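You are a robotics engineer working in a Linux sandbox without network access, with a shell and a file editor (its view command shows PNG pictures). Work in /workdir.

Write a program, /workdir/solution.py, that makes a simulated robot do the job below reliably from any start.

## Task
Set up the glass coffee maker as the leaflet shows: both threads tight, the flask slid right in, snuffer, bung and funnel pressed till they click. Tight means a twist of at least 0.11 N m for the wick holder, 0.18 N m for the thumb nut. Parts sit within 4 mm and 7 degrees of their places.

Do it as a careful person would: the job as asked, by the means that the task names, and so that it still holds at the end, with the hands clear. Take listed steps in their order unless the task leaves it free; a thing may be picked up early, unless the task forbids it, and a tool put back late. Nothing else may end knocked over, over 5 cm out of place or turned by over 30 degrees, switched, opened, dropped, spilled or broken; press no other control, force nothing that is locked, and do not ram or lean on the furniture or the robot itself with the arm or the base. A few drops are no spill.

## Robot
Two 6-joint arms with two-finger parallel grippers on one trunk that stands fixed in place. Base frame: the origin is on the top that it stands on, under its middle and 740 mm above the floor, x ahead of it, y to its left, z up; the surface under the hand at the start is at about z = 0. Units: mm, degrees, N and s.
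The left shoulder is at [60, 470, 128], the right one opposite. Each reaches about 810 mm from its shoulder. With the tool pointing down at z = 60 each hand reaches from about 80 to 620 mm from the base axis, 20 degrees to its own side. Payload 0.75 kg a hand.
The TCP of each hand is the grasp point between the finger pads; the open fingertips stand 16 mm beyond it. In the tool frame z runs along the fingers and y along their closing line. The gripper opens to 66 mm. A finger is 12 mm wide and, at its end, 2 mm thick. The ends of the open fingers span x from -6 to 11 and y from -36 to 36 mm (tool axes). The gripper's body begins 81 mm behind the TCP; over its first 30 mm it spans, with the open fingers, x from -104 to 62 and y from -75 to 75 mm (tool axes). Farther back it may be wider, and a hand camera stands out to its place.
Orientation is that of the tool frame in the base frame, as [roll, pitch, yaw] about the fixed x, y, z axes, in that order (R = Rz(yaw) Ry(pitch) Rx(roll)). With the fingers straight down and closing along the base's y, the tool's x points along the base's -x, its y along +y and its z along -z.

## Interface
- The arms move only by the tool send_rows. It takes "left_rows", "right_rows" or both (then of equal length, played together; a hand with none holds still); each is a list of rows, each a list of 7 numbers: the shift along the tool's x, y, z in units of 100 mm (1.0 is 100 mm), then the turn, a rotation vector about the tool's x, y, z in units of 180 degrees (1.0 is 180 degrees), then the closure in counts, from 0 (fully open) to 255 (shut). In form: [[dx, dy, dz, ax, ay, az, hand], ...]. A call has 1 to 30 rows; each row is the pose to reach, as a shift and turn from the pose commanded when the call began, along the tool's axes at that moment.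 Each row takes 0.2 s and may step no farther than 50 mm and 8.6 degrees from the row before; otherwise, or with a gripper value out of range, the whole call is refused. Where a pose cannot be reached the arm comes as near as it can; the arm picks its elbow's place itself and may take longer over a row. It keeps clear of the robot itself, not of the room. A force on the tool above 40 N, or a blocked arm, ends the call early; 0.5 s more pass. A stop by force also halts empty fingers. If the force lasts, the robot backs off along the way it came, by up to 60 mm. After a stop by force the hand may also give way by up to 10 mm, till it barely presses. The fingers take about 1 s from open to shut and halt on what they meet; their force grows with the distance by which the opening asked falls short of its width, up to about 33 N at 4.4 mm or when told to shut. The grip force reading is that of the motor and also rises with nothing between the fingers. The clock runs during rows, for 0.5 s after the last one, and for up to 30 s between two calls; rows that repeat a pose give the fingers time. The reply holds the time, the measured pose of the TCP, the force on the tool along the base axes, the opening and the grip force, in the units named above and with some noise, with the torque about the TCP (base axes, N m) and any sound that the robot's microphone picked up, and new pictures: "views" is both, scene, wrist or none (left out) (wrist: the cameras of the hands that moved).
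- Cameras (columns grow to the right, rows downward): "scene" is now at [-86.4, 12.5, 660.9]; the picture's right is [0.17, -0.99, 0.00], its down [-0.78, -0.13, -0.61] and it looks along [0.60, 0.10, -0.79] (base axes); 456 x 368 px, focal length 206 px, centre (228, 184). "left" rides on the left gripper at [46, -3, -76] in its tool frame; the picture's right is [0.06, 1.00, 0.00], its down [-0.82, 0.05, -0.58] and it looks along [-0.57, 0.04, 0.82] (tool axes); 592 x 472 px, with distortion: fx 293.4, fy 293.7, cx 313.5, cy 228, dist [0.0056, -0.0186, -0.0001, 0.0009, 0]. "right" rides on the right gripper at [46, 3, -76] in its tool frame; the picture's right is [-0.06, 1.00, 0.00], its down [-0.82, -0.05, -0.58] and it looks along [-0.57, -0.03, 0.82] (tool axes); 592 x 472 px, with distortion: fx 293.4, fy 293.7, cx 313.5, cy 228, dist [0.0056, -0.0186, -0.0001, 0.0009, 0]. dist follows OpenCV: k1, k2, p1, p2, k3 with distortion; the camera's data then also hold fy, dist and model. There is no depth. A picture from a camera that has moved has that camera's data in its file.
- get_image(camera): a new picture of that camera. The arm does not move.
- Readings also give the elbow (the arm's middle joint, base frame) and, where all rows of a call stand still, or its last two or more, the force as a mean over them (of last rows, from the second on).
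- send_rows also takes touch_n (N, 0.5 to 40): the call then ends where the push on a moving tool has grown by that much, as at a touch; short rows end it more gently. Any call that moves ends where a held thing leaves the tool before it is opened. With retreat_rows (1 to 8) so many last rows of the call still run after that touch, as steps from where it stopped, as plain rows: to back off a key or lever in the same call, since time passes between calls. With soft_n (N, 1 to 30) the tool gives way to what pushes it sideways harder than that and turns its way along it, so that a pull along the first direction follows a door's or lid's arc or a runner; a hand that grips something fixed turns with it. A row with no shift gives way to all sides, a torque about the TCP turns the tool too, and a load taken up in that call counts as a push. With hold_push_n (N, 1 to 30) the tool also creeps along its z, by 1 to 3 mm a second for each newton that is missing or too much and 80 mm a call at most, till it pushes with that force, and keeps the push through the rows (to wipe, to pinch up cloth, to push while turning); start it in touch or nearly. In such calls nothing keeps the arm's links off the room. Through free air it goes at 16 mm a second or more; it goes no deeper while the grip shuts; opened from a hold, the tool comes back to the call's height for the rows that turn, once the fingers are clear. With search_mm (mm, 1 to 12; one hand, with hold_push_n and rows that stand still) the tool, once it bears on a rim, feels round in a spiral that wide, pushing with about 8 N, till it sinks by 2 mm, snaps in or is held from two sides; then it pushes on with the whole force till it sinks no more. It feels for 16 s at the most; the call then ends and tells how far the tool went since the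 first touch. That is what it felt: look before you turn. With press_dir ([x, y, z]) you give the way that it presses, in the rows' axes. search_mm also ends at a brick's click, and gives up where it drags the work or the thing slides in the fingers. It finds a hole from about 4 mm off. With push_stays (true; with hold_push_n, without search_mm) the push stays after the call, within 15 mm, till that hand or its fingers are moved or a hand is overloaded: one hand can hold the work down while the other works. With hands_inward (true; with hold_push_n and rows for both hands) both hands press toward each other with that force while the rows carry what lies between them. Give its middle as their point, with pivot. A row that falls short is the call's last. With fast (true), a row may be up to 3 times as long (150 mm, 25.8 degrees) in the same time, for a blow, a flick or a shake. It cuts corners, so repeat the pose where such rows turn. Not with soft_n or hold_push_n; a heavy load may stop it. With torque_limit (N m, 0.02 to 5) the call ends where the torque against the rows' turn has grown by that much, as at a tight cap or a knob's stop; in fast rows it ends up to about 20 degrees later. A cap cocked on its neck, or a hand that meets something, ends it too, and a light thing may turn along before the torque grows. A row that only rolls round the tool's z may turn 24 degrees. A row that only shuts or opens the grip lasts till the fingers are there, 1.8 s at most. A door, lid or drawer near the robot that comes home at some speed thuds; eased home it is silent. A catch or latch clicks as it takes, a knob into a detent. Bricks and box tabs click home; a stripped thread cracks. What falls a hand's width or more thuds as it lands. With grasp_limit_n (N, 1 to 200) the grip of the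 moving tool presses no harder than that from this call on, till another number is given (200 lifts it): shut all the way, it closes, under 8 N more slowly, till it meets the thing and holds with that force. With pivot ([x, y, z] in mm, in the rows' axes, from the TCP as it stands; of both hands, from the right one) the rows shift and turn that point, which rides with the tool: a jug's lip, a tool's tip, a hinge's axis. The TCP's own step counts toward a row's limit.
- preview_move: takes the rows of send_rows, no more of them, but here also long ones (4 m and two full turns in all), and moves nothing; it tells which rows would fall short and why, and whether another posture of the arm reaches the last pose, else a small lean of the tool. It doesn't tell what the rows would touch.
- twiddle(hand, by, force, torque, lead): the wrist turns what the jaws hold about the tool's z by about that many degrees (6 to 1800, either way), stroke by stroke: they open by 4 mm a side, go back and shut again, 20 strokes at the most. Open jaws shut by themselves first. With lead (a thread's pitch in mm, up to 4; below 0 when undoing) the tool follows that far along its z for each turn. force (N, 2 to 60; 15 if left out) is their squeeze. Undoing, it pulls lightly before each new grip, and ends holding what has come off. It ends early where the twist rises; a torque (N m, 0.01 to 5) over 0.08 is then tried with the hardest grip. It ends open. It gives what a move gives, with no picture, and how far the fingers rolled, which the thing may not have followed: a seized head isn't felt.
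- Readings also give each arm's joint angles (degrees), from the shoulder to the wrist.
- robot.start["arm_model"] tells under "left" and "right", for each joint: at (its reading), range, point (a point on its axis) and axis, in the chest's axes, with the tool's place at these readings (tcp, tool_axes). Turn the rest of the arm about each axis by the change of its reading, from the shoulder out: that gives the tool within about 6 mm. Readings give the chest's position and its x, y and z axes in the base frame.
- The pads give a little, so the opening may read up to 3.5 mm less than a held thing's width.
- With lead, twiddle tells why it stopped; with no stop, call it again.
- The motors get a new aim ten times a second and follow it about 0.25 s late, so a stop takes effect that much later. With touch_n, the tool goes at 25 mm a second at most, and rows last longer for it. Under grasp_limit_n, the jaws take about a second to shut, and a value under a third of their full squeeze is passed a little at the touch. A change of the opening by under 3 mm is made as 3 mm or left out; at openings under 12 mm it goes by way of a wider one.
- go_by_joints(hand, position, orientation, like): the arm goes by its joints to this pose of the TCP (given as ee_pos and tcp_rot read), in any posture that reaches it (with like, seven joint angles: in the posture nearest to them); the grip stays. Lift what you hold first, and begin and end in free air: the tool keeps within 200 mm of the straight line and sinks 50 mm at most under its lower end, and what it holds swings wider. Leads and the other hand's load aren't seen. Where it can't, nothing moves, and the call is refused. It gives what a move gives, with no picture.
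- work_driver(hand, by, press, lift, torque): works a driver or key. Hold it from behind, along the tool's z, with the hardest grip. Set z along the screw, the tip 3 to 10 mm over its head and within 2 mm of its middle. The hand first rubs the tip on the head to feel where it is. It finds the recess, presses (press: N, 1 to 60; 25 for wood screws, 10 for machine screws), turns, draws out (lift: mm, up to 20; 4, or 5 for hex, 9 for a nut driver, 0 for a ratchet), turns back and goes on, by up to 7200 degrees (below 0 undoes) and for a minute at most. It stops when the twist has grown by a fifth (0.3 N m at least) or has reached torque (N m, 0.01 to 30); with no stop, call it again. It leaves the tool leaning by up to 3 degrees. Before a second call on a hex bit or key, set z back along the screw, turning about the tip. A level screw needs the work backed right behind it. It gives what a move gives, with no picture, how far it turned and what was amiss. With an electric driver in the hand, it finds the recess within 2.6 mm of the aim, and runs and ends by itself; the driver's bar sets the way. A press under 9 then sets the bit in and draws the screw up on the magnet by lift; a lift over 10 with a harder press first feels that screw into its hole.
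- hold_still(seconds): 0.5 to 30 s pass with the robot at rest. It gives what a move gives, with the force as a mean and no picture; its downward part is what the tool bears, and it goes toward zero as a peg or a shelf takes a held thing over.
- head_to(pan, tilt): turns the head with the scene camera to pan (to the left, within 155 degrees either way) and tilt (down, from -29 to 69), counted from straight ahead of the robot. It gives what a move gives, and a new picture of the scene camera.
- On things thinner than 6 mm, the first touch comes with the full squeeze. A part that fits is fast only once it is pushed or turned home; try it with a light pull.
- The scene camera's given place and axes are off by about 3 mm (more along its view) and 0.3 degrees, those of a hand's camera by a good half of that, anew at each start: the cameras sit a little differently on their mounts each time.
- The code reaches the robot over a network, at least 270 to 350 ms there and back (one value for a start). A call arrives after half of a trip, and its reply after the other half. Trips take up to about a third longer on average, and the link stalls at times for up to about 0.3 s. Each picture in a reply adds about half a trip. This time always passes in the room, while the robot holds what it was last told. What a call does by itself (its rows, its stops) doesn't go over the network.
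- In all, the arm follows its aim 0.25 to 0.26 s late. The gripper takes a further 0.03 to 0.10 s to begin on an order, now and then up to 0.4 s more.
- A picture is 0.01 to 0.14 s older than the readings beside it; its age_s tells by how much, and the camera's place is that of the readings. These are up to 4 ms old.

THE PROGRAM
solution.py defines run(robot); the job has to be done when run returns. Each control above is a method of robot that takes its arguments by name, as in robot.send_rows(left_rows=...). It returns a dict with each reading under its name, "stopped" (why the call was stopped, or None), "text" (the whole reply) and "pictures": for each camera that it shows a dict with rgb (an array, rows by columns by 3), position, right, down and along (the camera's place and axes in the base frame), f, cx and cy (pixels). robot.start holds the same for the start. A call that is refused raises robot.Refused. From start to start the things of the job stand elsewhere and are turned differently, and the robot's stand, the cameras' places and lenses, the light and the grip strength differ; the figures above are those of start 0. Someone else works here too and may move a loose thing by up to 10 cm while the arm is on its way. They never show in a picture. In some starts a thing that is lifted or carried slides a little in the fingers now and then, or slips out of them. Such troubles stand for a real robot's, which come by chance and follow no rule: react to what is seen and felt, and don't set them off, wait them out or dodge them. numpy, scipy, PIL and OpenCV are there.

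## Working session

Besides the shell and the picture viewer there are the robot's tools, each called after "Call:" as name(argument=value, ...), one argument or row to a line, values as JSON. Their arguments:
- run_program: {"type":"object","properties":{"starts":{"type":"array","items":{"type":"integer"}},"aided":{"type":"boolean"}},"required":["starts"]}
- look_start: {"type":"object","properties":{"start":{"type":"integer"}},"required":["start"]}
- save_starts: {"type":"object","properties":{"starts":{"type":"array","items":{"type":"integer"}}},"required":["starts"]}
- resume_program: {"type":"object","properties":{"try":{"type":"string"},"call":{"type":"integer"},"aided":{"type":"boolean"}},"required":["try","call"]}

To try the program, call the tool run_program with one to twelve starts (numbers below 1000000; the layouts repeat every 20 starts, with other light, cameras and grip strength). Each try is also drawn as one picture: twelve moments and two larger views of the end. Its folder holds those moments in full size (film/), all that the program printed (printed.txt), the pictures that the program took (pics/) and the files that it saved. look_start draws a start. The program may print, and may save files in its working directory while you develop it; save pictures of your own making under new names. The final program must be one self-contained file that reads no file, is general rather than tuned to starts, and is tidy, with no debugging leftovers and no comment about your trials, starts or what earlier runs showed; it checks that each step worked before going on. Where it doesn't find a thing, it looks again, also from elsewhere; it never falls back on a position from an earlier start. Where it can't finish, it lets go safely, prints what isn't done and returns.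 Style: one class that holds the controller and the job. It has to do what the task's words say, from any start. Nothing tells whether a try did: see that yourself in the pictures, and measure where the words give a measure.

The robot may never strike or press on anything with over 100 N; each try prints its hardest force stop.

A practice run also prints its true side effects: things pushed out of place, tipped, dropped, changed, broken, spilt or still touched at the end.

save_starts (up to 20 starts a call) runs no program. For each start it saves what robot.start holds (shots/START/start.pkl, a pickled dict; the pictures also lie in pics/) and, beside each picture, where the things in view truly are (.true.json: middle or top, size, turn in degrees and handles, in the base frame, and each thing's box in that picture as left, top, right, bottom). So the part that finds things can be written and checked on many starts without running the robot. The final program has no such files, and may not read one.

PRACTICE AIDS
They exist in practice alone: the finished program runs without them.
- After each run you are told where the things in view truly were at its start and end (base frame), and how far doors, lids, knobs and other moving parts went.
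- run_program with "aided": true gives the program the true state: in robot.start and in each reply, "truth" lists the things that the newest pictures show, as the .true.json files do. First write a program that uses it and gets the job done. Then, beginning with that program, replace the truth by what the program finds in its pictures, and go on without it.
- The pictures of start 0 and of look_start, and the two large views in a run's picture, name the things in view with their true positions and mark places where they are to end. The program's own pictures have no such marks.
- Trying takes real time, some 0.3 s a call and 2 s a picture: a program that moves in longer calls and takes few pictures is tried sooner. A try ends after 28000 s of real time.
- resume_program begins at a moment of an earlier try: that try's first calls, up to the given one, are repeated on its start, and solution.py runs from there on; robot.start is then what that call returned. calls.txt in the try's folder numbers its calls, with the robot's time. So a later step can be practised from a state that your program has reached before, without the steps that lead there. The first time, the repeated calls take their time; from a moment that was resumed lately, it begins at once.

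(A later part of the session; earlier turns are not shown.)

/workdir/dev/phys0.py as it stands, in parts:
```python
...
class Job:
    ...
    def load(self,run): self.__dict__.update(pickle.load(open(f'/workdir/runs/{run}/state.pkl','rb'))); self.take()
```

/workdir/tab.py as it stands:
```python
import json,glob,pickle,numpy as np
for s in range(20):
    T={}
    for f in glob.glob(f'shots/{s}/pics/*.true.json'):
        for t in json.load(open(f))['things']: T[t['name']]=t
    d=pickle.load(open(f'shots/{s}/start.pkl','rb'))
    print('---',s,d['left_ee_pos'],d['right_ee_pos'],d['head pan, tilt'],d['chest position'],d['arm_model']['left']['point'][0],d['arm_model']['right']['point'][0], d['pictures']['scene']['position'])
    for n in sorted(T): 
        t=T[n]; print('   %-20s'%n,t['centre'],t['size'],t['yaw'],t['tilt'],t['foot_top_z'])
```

```bash
cd /workdir && python3 tab.py; ls shots/1 shots/1/pics start0/pics; cat start0/pics/000_scene.json; ls runs/018_start1 runs/018_start1/film runs/018_start1/pics | head -60
```

```text
--- 0 [258.0, 131.3, 297.3] [278.0, -75.7, 296.1] [9.7, 52.4] [0.1, 0.1, 127.9] [60.0, 470.0, -48.0] [60.0, -470.0, -48.0] [-86.4  12.5 660.9]
   coffee flask         [527.0, 266.0, 63.0] [80.0, 80.0, 126.0] 58.0 0 [0.0, 126.0]
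   coffee maker stand   [453.0, 55.0, 104.0] [154.0, 124.0, 207.0] 81.0 0 [0.0, 207.0]
   filter rod           [384.0, 361.0, 75.0] [34.0, 34.0, 117.0] 69.0 0 [16.0, 133.0]
   flask bracket        [481.0, -243.0, 10.0] [116.0, 56.0, 20.0] 75.0 0 [0.0, 20.0]
   funnel holder        [362.0, 315.0, 65.0] [150.0, 80.0, 130.0] 69.0 0 [0.0, 130.0]
   funnel lid           [590.0, 402.0, 17.0] [74.0, 74.0, 34.0] 74.0 0 [0.0, 34.0]
   glass funnel         [355.0, 286.0, 127.0] [70.0, 70.0, 217.0] 69.0 0 [18.0, 235.0]
   leaflet              [174.0, -92.0, 133.0] [420.0, 193.0, 265.0] 92.0 0 [0.0, 265.0]
   rubber bung          [569.0, 77.0, 12.0] [42.0, 42.0, 24.0] 67.0 0 [0.0, 24.0]
   snuffer cap          [588.0, -217.0, 9.0] [18.0, 18.0, 18.0] 84.0 0 [0.0, 18.0]
   spirit burner        [502.0, -86.0, 18.0] [52.0, 52.0, 36.0] 71.0 0 [0.0, 36.0]
   thumb nut            [452.0, -352.0, 12.0] [28.0, 28.0, 23.0] 68.0 0 [0.0, 23.0]
   wick holder          [579.0, -5.0, 14.0] [31.0, 31.0, 27.0] 120.0 0 [0.0, 27.0]
--- 1 [265.3, 115.7, 297.3] [303.7, -181.4, 297.3] [2.7, 58.2] [-0.0, -0.0, 128.1] [60.0, 470.0, -48.0] [60.0, -470.0, -48.0] [-91.4   3.3 653.7]
   coffee flask         [233.0, 204.0, 63.0] [80.0, 80.0, 126.0] 69.0 0 [0.0, 126.0]
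   coffee maker stand   [221.0, -12.0, 104.0] [154.0, 124.0, 207.0] 94.0 0 [0.0, 207.0]
   filter rod           [100.0, 288.0, 75.0] [34.0, 34.0, 117.0] 57.0 0 [16.0, 133.0]
   flask bracket        [101.0, -177.0, 10.0] [116.0, 56.0, 20.0] 104.0 0 [0.0, 20.0]
   funnel holder        [70.0, 248.0, 65.0] [150.0, 80.0, 130.0] 57.0 0 [0.0, 130.0]
   funnel lid           [243.0, 323.0, 17.0] [74.0, 74.0, 34.0] 119.0 0 [0.0, 34.0]
   glass funnel         [56.0, 221.0, 127.0] [70.0, 70.0, 217.0] 57.0 0 [18.0, 235.0]
   rubber bung          [351.0, 95.0, 12.0] [42.0, 42.0, 24.0] 110.0 0 [0.0, 24.0]
   snuffer cap          [257.0, -321.0, 9.0] [18.0, 18.0, 18.0] 61.0 0 [0.0, 18.0]
   spirit burner        [297.0, -221.0, 18.0] [52.0, 52.0, 36.0] 106.0 0 [0.0, 36.0]
   thumb nut            [168.0, -379.0, 12.0] [28.0, 28.0, 23.0] 70.0 0 [0.0, 23.0]
   wick holder          [354.0, 8.0, 14.0] [31.0, 31.0, 27.0] 67.0 0 [0.0, 27.0]
--- 2 [300.1, 468.7, 323.9] [311.5, -280.3, 323.8] [2.2, 53.7] [-0.1, -0.3, 127.9] [60.0, 470.0, -48.0] [60.0, -470.0, -48.0] [-86.7   2.8 659.2]
   coffee flask         [317.0, 217.0, 63.0] [80.0, 80.0, 126.0] 73.0 0 [0.0, 126.0]
   coffee maker stand   [163.0, -26.0, 104.0] [154.0, 124.0, 207.0] 71.0 0 [0.0, 207.0]
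   filter rod           [150.0, 244.0, 75.0] [34.0, 34.0, 117.0] 61.0 0 [16.0, 133.0]
   flask bracket        [112.0, -303.0, 10.0] [116.0, 56.0, 20.0] 91.0 0 [0.0, 20.0]
   funnel holder        [122.0, 202.0, 65.0] [150.0, 80.0, 130.0] 61.0 0 [0.0, 130.0]
   funnel lid           [323.0, 324.0, 17.0] [74.0, 74.0, 34.0] 84.0 0 [0.0, 34.0]
   glass funnel         [111.0, 174.0, 127.0] [70.0, 70.0, 217.0] 61.0 0 [18.0, 235.0]
   rubber bung          [328.0, 118.0, 12.0] [42.0, 42.0, 24.0] 89.0 0 [0.0, 24.0]
   snuffer cap          [251.0, -255.0, 9.0] [18.0, 18.0, 18.0] 113.0 0 [0.0, 18.0]
   spirit burner        [317.0, -198.0, 18.0] [52.0, 52.0, 36.0] 99.0 0 [0.0, 36.0]
   thumb nut            [290.0, -336.0, 12.0] [28.0, 28.0, 23.0] 70.0 0 [0.0, 23.0]
   wick holder          [244.0, -193.0, 14.0] [31.0, 31.0, 27.0] 100.0 0 [0.0, 27.0]
--- 3 [396.8, 469.4, 291.3] [323.8, -265.2, 297.9] [-0.7, 58.6] [-0.0, 0.0, 127.8] [60.0, 470.0, -48.0] [60.0, -470.0, -48.0] [-91.8  -0.7 653.1]
   coffee flask         [287.0, 195.0, 63.0] [80.0, 80.0, 126.0] 103.0 0 [0.0, 126.0]
   coffee maker stand   [216.0, -45.0, 104.0] [154.0, 124.0, 207.0] 115.0 0 [0.0, 207.0]
   filter rod           [69.0, 225.0, 75.0] [34.0, 34.0, 117.0] 109.0 0 [16.0, 133.0]
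   flask bracket        [227.0, -281.0, 10.0] [116.0, 56.0, 20.0] 87.0 0 [0.0, 20.0]
   funnel lid           [219.0, 372.0, 17.0] [74.0, 74.0, 34.0] 122.0 0 [0.0, 34.0]
   glass funnel         [96.0, 150.0, 127.0] [70.0, 70.0, 217.0] 109.0 0 [18.0, 235.0]
   rubber bung          [348.0, 106.0, 12.0] [42.0, 42.0, 24.0] 98.0 0 [0.0, 24.0]
   snuffer cap          [292.0, -339.0, 9.0] [18.0, 18.0, 18.0] 91.0 0 [0.0, 18.0]
   spirit burner        [346.0, -193.0, 18.0] [52.0, 52.0, 36.0] 116.0 0 [0.0, 36.0]
   thumb nut            [304.0, -394.0, 12.0] [28.0, 28.0, 23.0] 92.0 0 [0.0, 23.0]
   wick holder          [356.0, -92.0, 14.0] [31.0, 31.0, 27.0] 65.0 0 [0.0, 27.0]
--- 4 [260.7, 126.9, 297.5] [271.5, -96.9, 296.4] [4.0, 51.5] [-0.0, -0.1, 127.9] [60.0, 470.0, -48.0] [60.0, -470.0, -48.0] [-84.6   5.4 662.1]
   coffee flask         [514.0, 257.0, 63.0] [80.0, 80.0, 126.0] 84.0 0 [0.0, 126.0]
   coffee maker stand   [412.0, 68.0, 104.0] [154.0, 124.0, 207.0] 62.0 0 [0.0, 207.0]
   filter rod           [343.0, 386.0, 75.0] [34.0, 34.0, 117.0] 125.0 0 [16.0, 133.0]
   flask bracket        [436.0, -238.0, 10.0] [116.0, 56.0, 20.0] 120.0 0 [0.0, 20.0]
   funnel holder        [369.0, 342.0, 65.0] [150.0, 80.0, 130.0] 125.0 0 [0.0, 130.0]
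   funnel lid           [530.0, 401.0, 17.0] [74.0, 74.0, 34.0] 78.0 0 [0.0, 34.0]
   glass funnel         [389.0, 320.0, 127.0] [70.0, 70.0, 217.0] 125.0 0 [18.0, 235.0]
   leaflet              [194.0, 19.0, 133.0] [420.0, 193.0, 265.0] 87.0 0 [0.0, 265.0]
   rubber bung          [586.0, 172.0, 12.0] [42.0, 42.0, 24.0] 92.0 0 [0.0, 24.0]
   snuffer cap          [577.0, -209.0, 9.0] [18.0, 18.0, 18.0] 105.0 0 [0.0, 18.0]
   spirit burner        [567.0, -149.0, 18.0] [52.0, 52.0, 36.0] 89.0 0 [0.0, 36.0]
   thumb nut            [442.0, -370.0, 12.0] [28.0, 28.0, 23.0] 84.0 0 [0.0, 23.0]
   wick holder          [582.0, -57.0, 14.0] [31.0, 31.0, 27.0] 112.0 0 [0.0, 27.0]
--- 5 [277.9, 81.8, 296.0] [256.7, -131.9, 297.9] [1.8, 64.9] [-0.0, 0.1, 128.1] [60.0, 470.0, -48.0] [60.0, -470.0, -48.0] [-99.2   1.8 646. ]
   coffee flask         [337.0, 207.0, 63.0] [80.0, 80.0, 126.0] 99.0 0 [0.0, 126.0]
   coffee maker stand   [191.0, 31.0, 104.0] [154.0, 124.0, 207.0] 77.0 0 [0.0, 207.0]
   filter rod           [172.0, 324.0, 75.0] [34.0, 34.0, 117.0] 56.0 0 [16.0, 133.0]
   flask bracket        [159.0, -255.0, 10.0] [116.0, 56.0, 20.0] 65.0 0 [0.0, 20.0]
   funnel holder        [140.0, 285.0, 65.0] [150.0, 80.0, 130.0] 56.0 0 [0.0, 130.0]
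   funnel lid           [336.0, 353.0, 17.0] [74.0, 74.0, 34.0] 65.0 0 [0.0, 34.0]
   glass funnel         [127.0, 258.0, 127.0] [70.0, 70.0, 217.0] 56.0 0 [18.0, 235.0]
   rubber bung          [308.0, 14.0, 12.0] [42.0, 42.0, 24.0] 84.0 0 [0.0, 24.0]
   snuffer cap          [363.0, -261.0, 9.0] [18.0, 18.0, 18.0] 90.0 0 [0.0, 18.0]
   spirit burner        [157.0, -135.0, 18.0] [52.0, 52.0, 36.0] 64.0 0 [0.0, 36.0]
   thumb nut            [235.0, -413.0, 12.0] [28.0, 28.0, 23.0] 70.0 0 [0.0, 23.0]
   wick holder          [325.0, -195.0, 14.0] [31.0, 31.0, 27.0] 65.0 0 [0.0, 27.0]
--- 6 [300.4, 470.7, 323.8] [335.5, -373.3, 298.8] [5.3, 68.8] [-0.0, -0.0, 127.8] [60.0, 470.0, -48.0] [60.0, -470.0, -48.0] [-104.3    5.3  642.1]
   coffee flask         [197.0, 163.0, 63.0] [80.0, 80.0, 126.0] 64.0 0 [0.0, 126.0]
   coffee maker stand   [156.0, -68.0, 104.0] [154.0, 124.0, 207.0] 127.0 0 [0.0, 207.0]
   filter rod           [5.0, 223.0, 75.0] [34.0, 34.0, 117.0] 109.0 0 [16.0, 133.0]
   flask bracket        [167.0, -256.0, 10.0] [116.0, 56.0, 20.0] 82.0 0 [0.0, 20.0]
   funnel lid           [214.0, 284.0, 17.0] [74.0, 74.0, 34.0] 59.0 0 [0.0, 34.0]
   glass funnel         [32.0, 148.0, 127.0] [70.0, 70.0, 217.0] 109.0 0 [18.0, 235.0]
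   rubber bung          [317.0, -17.0, 12.0] [42.0, 42.0, 24.0] 81.0 0 [0.0, 24.0]
   snuffer cap          [239.0, -339.0, 9.0] [18.0, 18.0, 18.0] 102.0 0 [0.0, 18.0]
   spirit burner        [260.0, -230.0, 18.0] [52.0, 52.0, 36.0] 84.0 0 [0.0, 36.0]
   thumb nut            [274.0, -389.0, 12.0] [28.0, 28.0, 23.0] 60.0 0 [0.0, 23.0]
   wick holder          [300.0, -105.0, 14.0] [31.0, 31.0, 27.0] 100.0 0 [0.0, 27.0]
--- 7 [263.2, 120.9, 296.9] [306.1, -176.8, 297.5] [0.6, 62.8] [0.1, 0.1, 128.0] [60.0, 470.0, -48.0] [60.0, -470.0, -48.0] [-96.6   0.7 648.4]
   coffee flask         [292.0, 222.0, 63.0] [80.0, 80.0, 126.0] 105.0 0 [0.0, 126.0]
   coffee maker stand   [148.0, 30.0, 104.0] [154.0, 124.0, 207.0] 95.0 0 [0.0, 207.0]
   filter rod           [102.0, 282.0, 75.0] [34.0, 34.0, 117.0] 120.0 0 [16.0, 133.0]
   flask bracket        [97.0, -297.0, 10.0] [116.0, 56.0, 20.0] 108.0 0 [0.0, 20.0]
   funnel holder        [124.0, 236.0, 65.0] [150.0, 80.0, 130.0] 120.0 0 [0.0, 130.0]
   funnel lid           [291.0, 359.0, 17.0] [74.0, 74.0, 34.0] 95.0 0 [0.0, 34.0]
   glass funnel         [142.0, 212.0, 127.0] [70.0, 70.0, 217.0] 120.0 0 [18.0, 235.0]
   rubber bung          [308.0, 27.0, 12.0] [42.0, 42.0, 24.0] 69.0 0 [0.0, 24.0]
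   snuffer cap          [387.0, -231.0, 9.0] [18.0, 18.0, 18.0] 76.0 0 [0.0, 18.0]
   spirit burner        [302.0, -220.0, 18.0] [52.0, 52.0, 36.0] 62.0 0 [0.0, 36.0]
   thumb nut            [307.0, -339.0, 12.0] [28.0, 28.0, 23.0] 99.0 0 [0.0, 23.0]
   wick holder          [372.0, 19.0, 14.0] [31.0, 31.0, 27.0] 65.0 0 [0.0, 27.0]
--- 8 [396.6, 471.8, 292.3] [294.1, -298.0, 298.9] [5.7, 57.7] [0.2, -0.1, 128.0] [60.0, 470.0, -48.0] [60.0, -470.0, -48.0] [-91.1   6.9 654.3]
   coffee flask         [177.0, 122.0, 63.0] [80.0, 80.0, 126.0] 79.0 0 [0.0, 126.0]
   coffee maker stand   [161.0, -62.0, 104.0] [154.0, 124.0, 207.0] 97.0 0 [0.0, 207.0]
   filter rod           [63.0, 293.0, 75.0] [34.0, 34.0, 117.0] 90.0 0 [16.0, 133.0]
   flask bracket        [83.0, -257.0, 10.0] [116.0, 56.0, 20.0] 119.0 0 [0.0, 20.0]
   funnel lid           [268.0, 313.0, 17.0] [74.0, 74.0, 34.0] 114.0 0 [0.0, 34.0]
   glass funnel         [63.0, 213.0, 127.0] [70.0, 70.0, 217.0] 90.0 0 [18.0, 235.0]
   rubber bung          [290.0, 71.0, 12.0] [42.0, 42.0, 24.0] 97.0 0 [0.0, 24.0]
   snuffer cap          [186.0, -210.0, 9.0] [18.0, 18.0, 18.0] 109.0 0 [0.0, 18.0]
   spirit burner        [297.0, -263.0, 18.0] [52.0, 52.0, 36.0] 88.0 0 [0.0, 36.0]
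   thumb nut            [329.0, -404.0, 12.0] [28.0, 28.0, 23.0] 73.0 0 [0.0, 23.0]
   wick holder          [230.0, -251.0, 14.0] [31.0, 31.0, 27.0] 93.0 0 [0.0, 27.0]
--- 9 [274.4, 91.1, 296.5] [304.7, -178.9, 297.5] [6.6, 62.1] [-0.0, 0.1, 128.1] [60.0, 470.0, -48.0] [60.0, -470.0, -48.0] [-96.3   7.4 649.1]
   coffee flask         [231.0, 193.0, 63.0] [80.0, 80.0, 126.0] 110.0 0 [0.0, 126.0]
   coffee maker stand   [201.0, -10.0, 104.0] [154.0, 124.0, 207.0] 83.0 0 [0.0, 207.0]
   filter rod           [34.0, 308.0, 75.0] [34.0, 34.0, 117.0] 109.0 0 [16.0, 133.0]
   flask bracket        [193.0, -228.0, 10.0] [116.0, 56.0, 20.0] 71.0 0 [0.0, 20.0]
   funnel holder        [46.0, 260.0, 65.0] [150.0, 80.0, 130.0] 109.0 0 [0.0, 130.0]
   funnel lid           [360.0, 212.0, 17.0] [74.0, 74.0, 34.0] 86.0 0 [0.0, 34.0]
   glass funnel         [60.0, 233.0, 127.0] [70.0, 70.0, 217.0] 109.0 0 [18.0, 235.0]
   rubber bung          [341.0, 62.0, 12.0] [42.0, 42.0, 24.0] 70.0 0 [0.0, 24.0]
   snuffer cap          [369.0, -272.0, 9.0] [18.0, 18.0, 18.0] 96.0 0 [0.0, 18.0]
   spirit burner        [309.0, -216.0, 18.0] [52.0, 52.0, 36.0] 76.0 0 [0.0, 36.0]
   thumb nut            [175.0, -351.0, 12.0] [28.0, 28.0, 23.0] 92.0 0 [0.0, 23.0]
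   wick holder          [346.0, -16.0, 14.0] [31.0, 31.0, 27.0] 82.0 0 [0.0, 27.0]
--- 10 [306.0, 177.8, 297.6] [274.0, -89.1, 296.6] [2.2, 52.4] [-0.0, -0.1, 128.0] [60.0, 470.0, -48.0] [60.0, -470.0, -48.0] [-85.4   2.9 660.9]
   coffee flask         [534.0, 243.0, 63.0] [80.0, 80.0, 126.0] 93.0 0 [0.0, 126.0]
   coffee maker stand   [422.0, 31.0, 104.0] [154.0, 124.0, 207.0] 109.0 0 [0.0, 207.0]
   filter rod           [394.0, 312.0, 75.0] [34.0, 34.0, 117.0] 112.0 0 [16.0, 133.0]
   flask bracket        [359.0, -173.0, 10.0] [116.0, 56.0, 20.0] 100.0 0 [0.0, 20.0]
   funnel holder        [409.0, 264.0, 65.0] [150.0, 80.0, 130.0] 112.0 0 [0.0, 130.0]
   funnel lid           [479.0, 431.0, 17.0] [74.0, 74.0, 34.0] 93.0 0 [0.0, 34.0]
   glass funnel         [424.0, 237.0, 127.0] [70.0, 70.0, 217.0] 112.0 0 [18.0, 235.0]
   leaflet              [198.0, 154.0, 133.0] [420.0, 193.0, 265.0] 92.0 0 [0.0, 265.0]
   rubber bung          [575.0, 129.0, 12.0] [42.0, 42.0, 24.0] 112.0 0 [0.0, 24.0]
   snuffer cap          [590.0, -272.0, 9.0] [18.0, 18.0, 18.0] 119.0 0 [0.0, 18.0]
   spirit burner        [575.0, -164.0, 18.0] [52.0, 52.0, 36.0] 100.0 0 [0.0, 36.0]
   thumb nut            [496.0, -313.0, 12.0] [28.0, 28.0, 23.0] 55.0 0 [0.0, 23.0]
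   wick holder          [603.0, 41.0, 14.0] [31.0, 31.0, 27.0] 86.0 0 [0.0, 27.0]
--- 11 [280.8, 68.1, 296.3] [297.4, -191.4, 297.4] [6.1, 58.0] [-0.2, -0.0, 127.9] [60.0, 470.0, -48.0] [60.0, -470.0, -48.0] [-91.5   7.3 654. ]
   coffee flask         [237.0, 208.0, 63.0] [80.0, 80.0, 126.0] 114.0 0 [0.0, 126.0]
   coffee maker stand   [150.0, -14.0, 104.0] [154.0, 124.0, 207.0] 68.0 0 [0.0, 207.0]
   filter rod           [21.0, 271.0, 75.0] [34.0, 34.0, 117.0] 122.0 0 [16.0, 133.0]
   flask bracket        [228.0, -227.0, 10.0] [116.0, 56.0, 20.0] 90.0 0 [0.0, 20.0]
   funnel holder        [45.0, 227.0, 65.0] [150.0, 80.0, 130.0] 122.0 0 [0.0, 130.0]
   funnel lid           [177.0, 331.0, 17.0] [74.0, 74.0, 34.0] 96.0 0 [0.0, 34.0]
   glass funnel         [64.0, 203.0, 127.0] [70.0, 70.0, 217.0] 122.0 0 [18.0, 235.0]
   rubber bung          [331.0, 33.0, 12.0] [42.0, 42.0, 24.0] 104.0 0 [0.0, 24.0]
   snuffer cap          [366.0, -291.0, 9.0] [18.0, 18.0, 18.0] 75.0 0 [0.0, 18.0]
   spirit burner        [344.0, -192.0, 18.0] [52.0, 52.0, 36.0] 89.0 0 [0.0, 36.0]
   thumb nut            [363.0, -340.0, 12.0] [28.0, 28.0, 23.0] 57.0 0 [0.0, 23.0]
   wick holder          [347.0, -103.0, 14.0] [31.0, 31.0, 27.0] 100.0 0 [0.0, 27.0]
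--- 12 [396.3, 471.2, 291.3] [345.1, -380.3, 298.5] [-3.5, 54.7] [-0.0, -0.1, 128.0] [60.0, 470.0, -48.0] [60.0, -470.0, -48.0] [-87.6  -4.4 658. ]
   coffee flask         [349.0, 192.0, 63.0] [80.0, 80.0, 126.0] 82.0 0 [0.0, 126.0]
   coffee maker stand   [192.0, -45.0, 104.0] [154.0, 124.0, 207.0] 84.0 0 [0.0, 207.0]
   filter rod           [177.0, 205.0, 75.0] [34.0, 34.0, 117.0] 53.0 0 [16.0, 133.0]
   flask bracket        [133.0, -276.0, 10.0] [116.0, 56.0, 20.0] 105.0 0 [0.0, 20.0]
   funnel lid           [307.0, 334.0, 17.0] [74.0, 74.0, 34.0] 59.0 0 [0.0, 34.0]
   glass funnel         [129.0, 141.0, 127.0] [70.0, 70.0, 217.0] 53.0 0 [18.0, 235.0]
   rubber bung          [288.0, 92.0, 12.0] [42.0, 42.0, 24.0] 60.0 0 [0.0, 24.0]
   snuffer cap          [218.0, -187.0, 9.0] [18.0, 18.0, 18.0] 90.0 0 [0.0, 18.0]
   spirit burner        [332.0, -189.0, 18.0] [52.0, 52.0, 36.0] 120.0 0 [0.0, 36.0]
   thumb nut            [277.0, -396.0, 12.0] [28.0, 28.0, 23.0] 102.0 0 [0.0, 23.0]
   wick holder          [228.0, -232.0, 14.0] [31.0, 31.0, 27.0] 117.0 0 [0.0, 27.0]
--- 13 [277.2, 82.4, 296.4] [303.1, -183.3, 297.8] [0.1, 66.3] [0.1, -0.0, 128.0] [60.0, 470.0, -48.0] [60.0, -470.0, -48.0] [-1.009e+02  1.000e-01  6.446e+02]
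   coffee flask         [186.0, 222.0, 63.0] [80.0, 80.0, 126.0] 79.0 0 [0.0, 126.0]
   coffee maker stand   [145.0, 32.0, 104.0] [154.0, 124.0, 207.0] 71.0 0 [0.0, 207.0]
   filter rod           [39.0, 309.0, 75.0] [34.0, 34.0, 117.0] 78.0 0 [16.0, 133.0]
   flask bracket        [239.0, -300.0, 10.0] [116.0, 56.0, 20.0] 64.0 0 [0.0, 20.0]
   funnel holder        [24.0, 261.0, 65.0] [150.0, 80.0, 130.0] 78.0 0 [0.0, 130.0]
   funnel lid           [305.0, 333.0, 17.0] [74.0, 74.0, 34.0] 93.0 0 [0.0, 34.0]
   glass funnel         [22.0, 231.0, 127.0] [70.0, 70.0, 217.0] 78.0 0 [18.0, 235.0]
   rubber bung          [281.0, 133.0, 12.0] [42.0, 42.0, 24.0] 72.0 0 [0.0, 24.0]
   snuffer cap          [346.0, -184.0, 9.0] [18.0, 18.0, 18.0] 110.0 0 [0.0, 18.0]
   spirit burner        [251.0, -133.0, 18.0] [52.0, 52.0, 36.0] 102.0 0 [0.0, 36.0]
   thumb nut            [186.0, -432.0, 12.0] [28.0, 28.0, 23.0] 98.0 0 [0.0, 23.0]
   wick holder          [361.0, -90.0, 14.0] [31.0, 31.0, 27.0] 128.0 0 [0.0, 27.0]
--- 14 [301.1, 470.8, 343.5] [307.0, -285.3, 349.1] [1.0, 68.8] [-0.0, -0.0, 128.1] [60.0, 470.0, -48.0] [60.0, -470.0, -48.0] [-104.1    1.   642.2]
   coffee flask         [238.0, 160.0, 63.0] [80.0, 80.0, 126.0] 97.0 0 [0.0, 126.0]
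   coffee maker stand   [212.0, 1.0, 104.0] [154.0, 124.0, 207.0] 69.0 0 [0.0, 207.0]
   filter rod           [17.0, 233.0, 75.0] [34.0, 34.0, 117.0] 109.0 0 [16.0, 133.0]
   flask bracket        [201.0, -305.0, 10.0] [116.0, 56.0, 20.0] 92.0 0 [0.0, 20.0]
   funnel lid           [270.0, 288.0, 17.0] [74.0, 74.0, 34.0] 60.0 0 [0.0, 34.0]
   glass funnel         [43.0, 157.0, 127.0] [70.0, 70.0, 217.0] 109.0 0 [18.0, 235.0]
   rubber bung          [356.0, 39.0, 12.0] [42.0, 42.0, 24.0] 88.0 0 [0.0, 24.0]
   snuffer cap          [286.0, -169.0, 9.0] [18.0, 18.0, 18.0] 69.0 0 [0.0, 18.0]
   spirit burner        [279.0, -258.0, 18.0] [52.0, 52.0, 36.0] 83.0 0 [0.0, 36.0]
   thumb nut            [303.0, -349.0, 12.0] [28.0, 28.0, 23.0] 79.0 0 [0.0, 23.0]
   wick holder          [217.0, -180.0, 14.0] [31.0, 31.0, 27.0] 73.0 0 [0.0, 27.0]
--- 15 [396.6, 470.3, 290.7] [341.3, -431.2, 298.8] [-5.1, 65.4] [0.2, 0.0, 128.0] [60.0, 470.0, -48.0] [60.0, -470.0, -48.0] [-100.1   -5.4  645.5]
   coffee flask         [137.0, 58.0, 63.0] [80.0, 80.0, 126.0] 94.0 0 [0.0, 126.0]
   coffee maker stand   [125.0, -93.0, 104.0] [154.0, 124.0, 207.0] 94.0 0 [0.0, 207.0]
   filter rod           [41.0, 259.0, 75.0] [34.0, 34.0, 117.0] 101.0 0 [16.0, 133.0]
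   flask bracket        [126.0, -290.0, 10.0] [116.0, 56.0, 20.0] 78.0 0 [0.0, 20.0]
   funnel lid           [250.0, 297.0, 17.0] [74.0, 74.0, 34.0] 61.0 0 [0.0, 34.0]
   glass funnel         [56.0, 180.0, 127.0] [70.0, 70.0, 217.0] 101.0 0 [18.0, 235.0]
   rubber bung          [295.0, -24.0, 12.0] [42.0, 42.0, 24.0] 127.0 0 [0.0, 24.0]
   snuffer cap          [286.0, -353.0, 9.0] [18.0, 18.0, 18.0] 97.0 0 [0.0, 18.0]
   spirit burner        [265.0, -264.0, 18.0] [52.0, 52.0, 36.0] 73.0 0 [0.0, 36.0]
   thumb nut            [256.0, -441.0, 12.0] [28.0, 28.0, 23.0] 123.0 0 [0.0, 23.0]
   wick holder          [273.0, -193.0, 14.0] [31.0, 31.0, 27.0] 126.0 0 [0.0, 27.0]
--- 16 [276.2, 85.4, 296.5] [257.1, -131.8, 297.5] [9.3, 62.7] [-0.1, -0.1, 128.1] [60.0, 470.0, -48.0] [60.0, -470.0, -48.0] [-97.3  10.3 648.5]
   coffee flask         [234.0, 165.0, 63.0] [80.0, 80.0, 126.0] 91.0 0 [0.0, 126.0]
   coffee maker stand   [205.0, -32.0, 104.0] [154.0, 124.0, 207.0] 96.0 0 [0.0, 207.0]
   filter rod           [100.0, 320.0, 75.0] [34.0, 34.0, 117.0] 71.0 0 [16.0, 133.0]
   flask bracket        [194.0, -228.0, 10.0] [116.0, 56.0, 20.0] 59.0 0 [0.0, 20.0]
   funnel holder        [80.0, 274.0, 65.0] [150.0, 80.0, 130.0] 71.0 0 [0.0, 130.0]
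   funnel lid           [276.0, 276.0, 17.0] [74.0, 74.0, 34.0] 119.0 0 [0.0, 34.0]
   glass funnel         [74.0, 244.0, 127.0] [70.0, 70.0, 217.0] 71.0 0 [18.0, 235.0]
   rubber bung          [359.0, 143.0, 12.0] [42.0, 42.0, 24.0] 73.0 0 [0.0, 24.0]
   snuffer cap          [283.0, -264.0, 9.0] [18.0, 18.0, 18.0] 99.0 0 [0.0, 18.0]
   spirit burner        [303.0, -201.0, 18.0] [52.0, 52.0, 36.0] 97.0 0 [0.0, 36.0]
   thumb nut            [387.0, -332.0, 12.0] [28.0, 28.0, 23.0] 91.0 0 [0.0, 23.0]
   wick holder          [354.0, -16.0, 14.0] [31.0, 31.0, 27.0] 115.0 0 [0.0, 27.0]
--- 17 [276.6, 85.9, 296.8] [255.0, -135.6, 317.8] [-12.4, 63.6] [-0.0, -0.1, 127.9] [60.0, 470.0, -48.0] [60.0, -470.0, -48.0] [-99.1 -13.4 647.5]
   coffee flask         [112.0, -210.0, 63.0] [80.0, 80.0, 126.0] -106.0 0 [0.0, 126.0]
   coffee maker stand   [205.0, -12.0, 104.0] [154.0, 124.0, 207.0] -130.0 0 [0.0, 207.0]
   filter rod           [278.0, -371.0, 75.0] [34.0, 34.0, 117.0] -123.0 0 [16.0, 133.0]
   flask bracket        [151.0, 172.0, 10.0] [116.0, 56.0, 20.0] -62.0 0 [0.0, 20.0]
   funnel holder        [308.0, -331.0, 65.0] [150.0, 80.0, 130.0] -123.0 0 [0.0, 130.0]
   funnel lid           [9.0, -322.0, 17.0] [74.0, 74.0, 34.0] -107.0 0 [0.0, 34.0]
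   glass funnel         [321.0, -304.0, 127.0] [70.0, 70.0, 217.0] -123.0 0 [18.0, 235.0]
   leaflet              [499.0, 55.0, 133.0] [420.0, 193.0, 265.0] -98.0 0 [0.0, 265.0]
   rubber bung          [49.0, -94.0, 12.0] [42.0, 42.0, 24.0] -108.0 0 [0.0, 24.0]
   snuffer cap          [15.0, 208.0, 9.0] [18.0, 18.0, 18.0] -71.0 0 [0.0, 18.0]
   spirit burner        [-26.0, 125.0, 18.0] [52.0, 52.0, 36.0] -89.0 0 [0.0, 36.0]
   thumb nut            [110.0, 301.0, 12.0] [28.0, 28.0, 23.0] -63.0 0 [0.0, 23.0]
   wick holder          [44.0, 101.0, 14.0] [31.0, 31.0, 27.0] -114.0 0 [0.0, 27.0]
--- 18 [396.4, 469.0, 291.3] [301.3, -290.3, 298.3] [-0.8, 62.7] [-0.1, 0.1, 127.9] [60.0, 470.0, -48.0] [60.0, -470.0, -48.0] [-96.6  -0.8 648.4]
   coffee flask         [345.0, 201.0, 63.0] [80.0, 80.0, 126.0] 105.0 0 [0.0, 126.0]
   coffee maker stand   [166.0, -20.0, 104.0] [154.0, 124.0, 207.0] 110.0 0 [0.0, 207.0]
   filter rod           [97.0, 255.0, 75.0] [34.0, 34.0, 117.0] 59.0 0 [16.0, 133.0]
   flask bracket        [194.0, -303.0, 10.0] [116.0, 56.0, 20.0] 107.0 0 [0.0, 20.0]
   funnel lid           [300.0, 319.0, 17.0] [74.0, 74.0, 34.0] 119.0 0 [0.0, 34.0]
   glass funnel         [56.0, 186.0, 127.0] [70.0, 70.0, 217.0] 59.0 0 [18.0, 235.0]
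   rubber bung          [317.0, 12.0, 12.0] [42.0, 42.0, 24.0] 65.0 0 [0.0, 24.0]
   snuffer cap          [354.0, -319.0, 9.0] [18.0, 18.0, 18.0] 117.0 0 [0.0, 18.0]
   spirit burner        [371.0, -196.0, 18.0] [52.0, 52.0, 36.0] 89.0 0 [0.0, 36.0]
   thumb nut            [233.0, -414.0, 12.0] [28.0, 28.0, 23.0] 126.0 0 [0.0, 23.0]
   wick holder          [303.0, -113.0, 14.0] [31.0, 31.0, 27.0] 99.0 0 [0.0, 27.0]
--- 19 [300.3, 470.4, 323.8] [309.1, -281.4, 330.6] [3.7, 68.8] [-0.0, 0.0, 127.9] [60.0, 470.0, -48.0] [60.0, -470.0, -48.0] [-104.2    3.6  642.1]
   coffee flask         [265.0, 195.0, 63.0] [80.0, 80.0, 126.0] 66.0 0 [0.0, 126.0]
   coffee maker stand   [151.0, -50.0, 104.0] [154.0, 124.0, 207.0] 72.0 0 [0.0, 207.0]
   filter rod           [35.0, 252.0, 75.0] [34.0, 34.0, 117.0] 67.0 0 [16.0, 133.0]
   flask bracket        [59.0, -242.0, 10.0] [116.0, 56.0, 20.0] 59.0 0 [0.0, 20.0]
   funnel lid           [182.0, 334.0, 17.0] [74.0, 74.0, 34.0] 98.0 0 [0.0, 34.0]
   glass funnel         [3.0, 178.0, 127.0] [70.0, 70.0, 217.0] 67.0 0 [18.0, 235.0]
   rubber bung          [276.0, 89.0, 12.0] [42.0, 42.0, 24.0] 91.0 0 [0.0, 24.0]
   snuffer cap          [162.0, -279.0, 9.0] [18.0, 18.0, 18.0] 126.0 0 [0.0, 18.0]
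   spirit burner        [259.0, -195.0, 18.0] [52.0, 52.0, 36.0] 115.0 0 [0.0, 36.0]
   thumb nut            [164.0, -360.0, 12.0] [28.0, 28.0, 23.0] 89.0 0 [0.0, 23.0]
   wick holder          [287.0, -87.0, 14.0] [31.0, 31.0, 27.0] 100.0 0 [0.0, 27.0]
shots/1:
pics
start.pkl

shots/1/pics:
000_left.json
000_left.png
000_left.true.json
000_right.json
000_right.png
000_right.true.json
000_scene.json
000_scene.png
000_scene.true.json

start0/pics:
000_left.json
000_left.png
000_right.json
000_right.png
000_scene.json
000_scene.png
{"position": [-86.4, 12.5, 660.9], "right": [0.1674, -0.9859, 0.0], "down": [-0.7816, -0.1328, -0.6095], "along": [0.6009, 0.1021, -0.7928], "f": 205.6, "cx": 228.0, "cy": 184.0, "age_s": 0.025}runs/018_start1:
calls.txt
film
film.png
log.pkl
pics
printed.txt
solution.py
state.pkl

runs/018_start1/film:
00_307s.png
01_324s.png
02_343s.png
03_374s.png
04_395s.png
05_398s.png
06_406s.png
07_407s.png
08_430s.png
09_463s.png
10_467s.png
11_488s.png

runs/018_start1/pics:
225_right.json
225_right.png
227_right.json
227_right.png
228_right.json
228_right.png
228_scene.json
228_scene.png
229_right.json
229_right.png
230_right.json
230_right.png
236_right.json
236_right.png
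238_right.json
238_right.png
238_scene.json
238_scene.png
239_right.json
239_right.png
239_scene.json
239_scene.png
240_right.json
240_right.png
240_scene.json
240_scene.png
245_right.json
245_right.png
247_right.json
247_right.png
249_right.json
249_right.png
250_right.json
250_right.png
251_right.json
```

View /workdir/runs/018_start1/film.png

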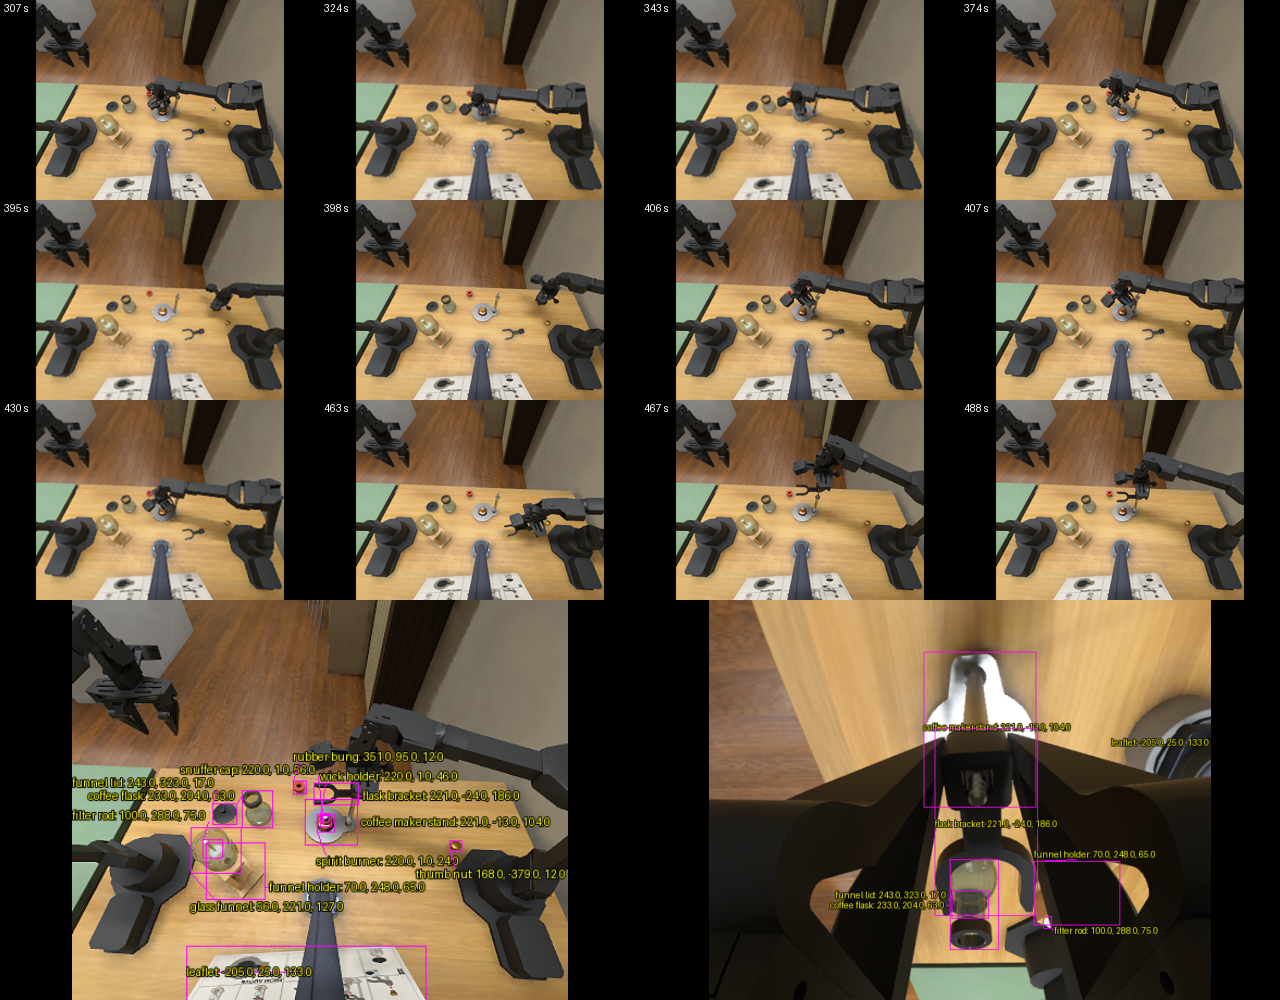

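```bash
cd /workdir && python3 -c "
import pickle,re
D=pickle.load(open('runs/020_start1/D.pkl','rb'))
for k in (0,1,2,3,200,201): print(D[k][0],D[k][3]); print()
import collections
print(collections.Counter(re.sub(r'[-\d.]+','N',d[3]) for d in D).most_common(10))
"; ls pics
```

```text
base right hand would fall short: row 9 (row 9: the arm would meet the robot's body; short by 34.0 mm and 0.0 degrees; no clear posture reaches the last pose from here; it does with the tool turned by [12.0, -7.0, -6.0] degrees about the base axes)

base right hand would fall short: row 9 (row 9: the arm would meet the robot's body; short by 113.0 mm and 0.0 degrees; no clear posture reaches the last pose from here)

base right hand would fall short: row 9 (row 9: the arm would meet the robot's body; short by 112.0 mm and 0.0 degrees; no clear posture reaches the last pose from here)

base every row is in reach

trunk right hand would fall short: row 8, 9 (row 8: joint 6 at its end (1 is at the shoulder); short by 15.0 mm and 83.0 degrees; no clear posture reaches the last pose from here)

trunk right hand would fall short: row 9 (row 9: the arm would meet the robot's body; short by 109.0 mm and 0.0 degrees; no clear posture reaches the last pose from here)

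[("right hand would fall short: row N (row N: the arm would meet the robot's body; short by N mm and N degrees; no clear posture reaches the last pose from here)", 209), ('every row is in reach', 20), ("right hand would fall short: row N (row N: the arm would meet the robot's body; short by N mm and N degrees; no clear posture reaches the last pose from here; it does with the tool turned by [N, N, N] degrees about the base axes)", 13), ('right hand would fall short: row N, N (row N: joint N at its end (N is at the shoulder); short by N mm and N degrees; no clear posture reaches the last pose from here)', 10), ('right hand would fall short: row N, N, N (row N: joint N at its end (N is at the shoulder); short by N mm and N degrees; no clear posture reaches the last pose from here)', 3), ('right hand would fall short: row N, N, N (row N: joint N at its end (N is at the shoulder); short by N mm and N degrees; another posture of the arm reaches the last pose)', 2), ("right hand would fall short: row N (row N: the arm would meet the robot's body; short by N mm and N degrees; another posture of the arm reaches the last pose)", 2), ('right hand would fall short: row N, N (row N: joint N at its end (N is at the shoulder); short by N mm and N degrees; another posture of the arm reaches the last pose)', 1)]
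a.png
all0.png
all1.png
```

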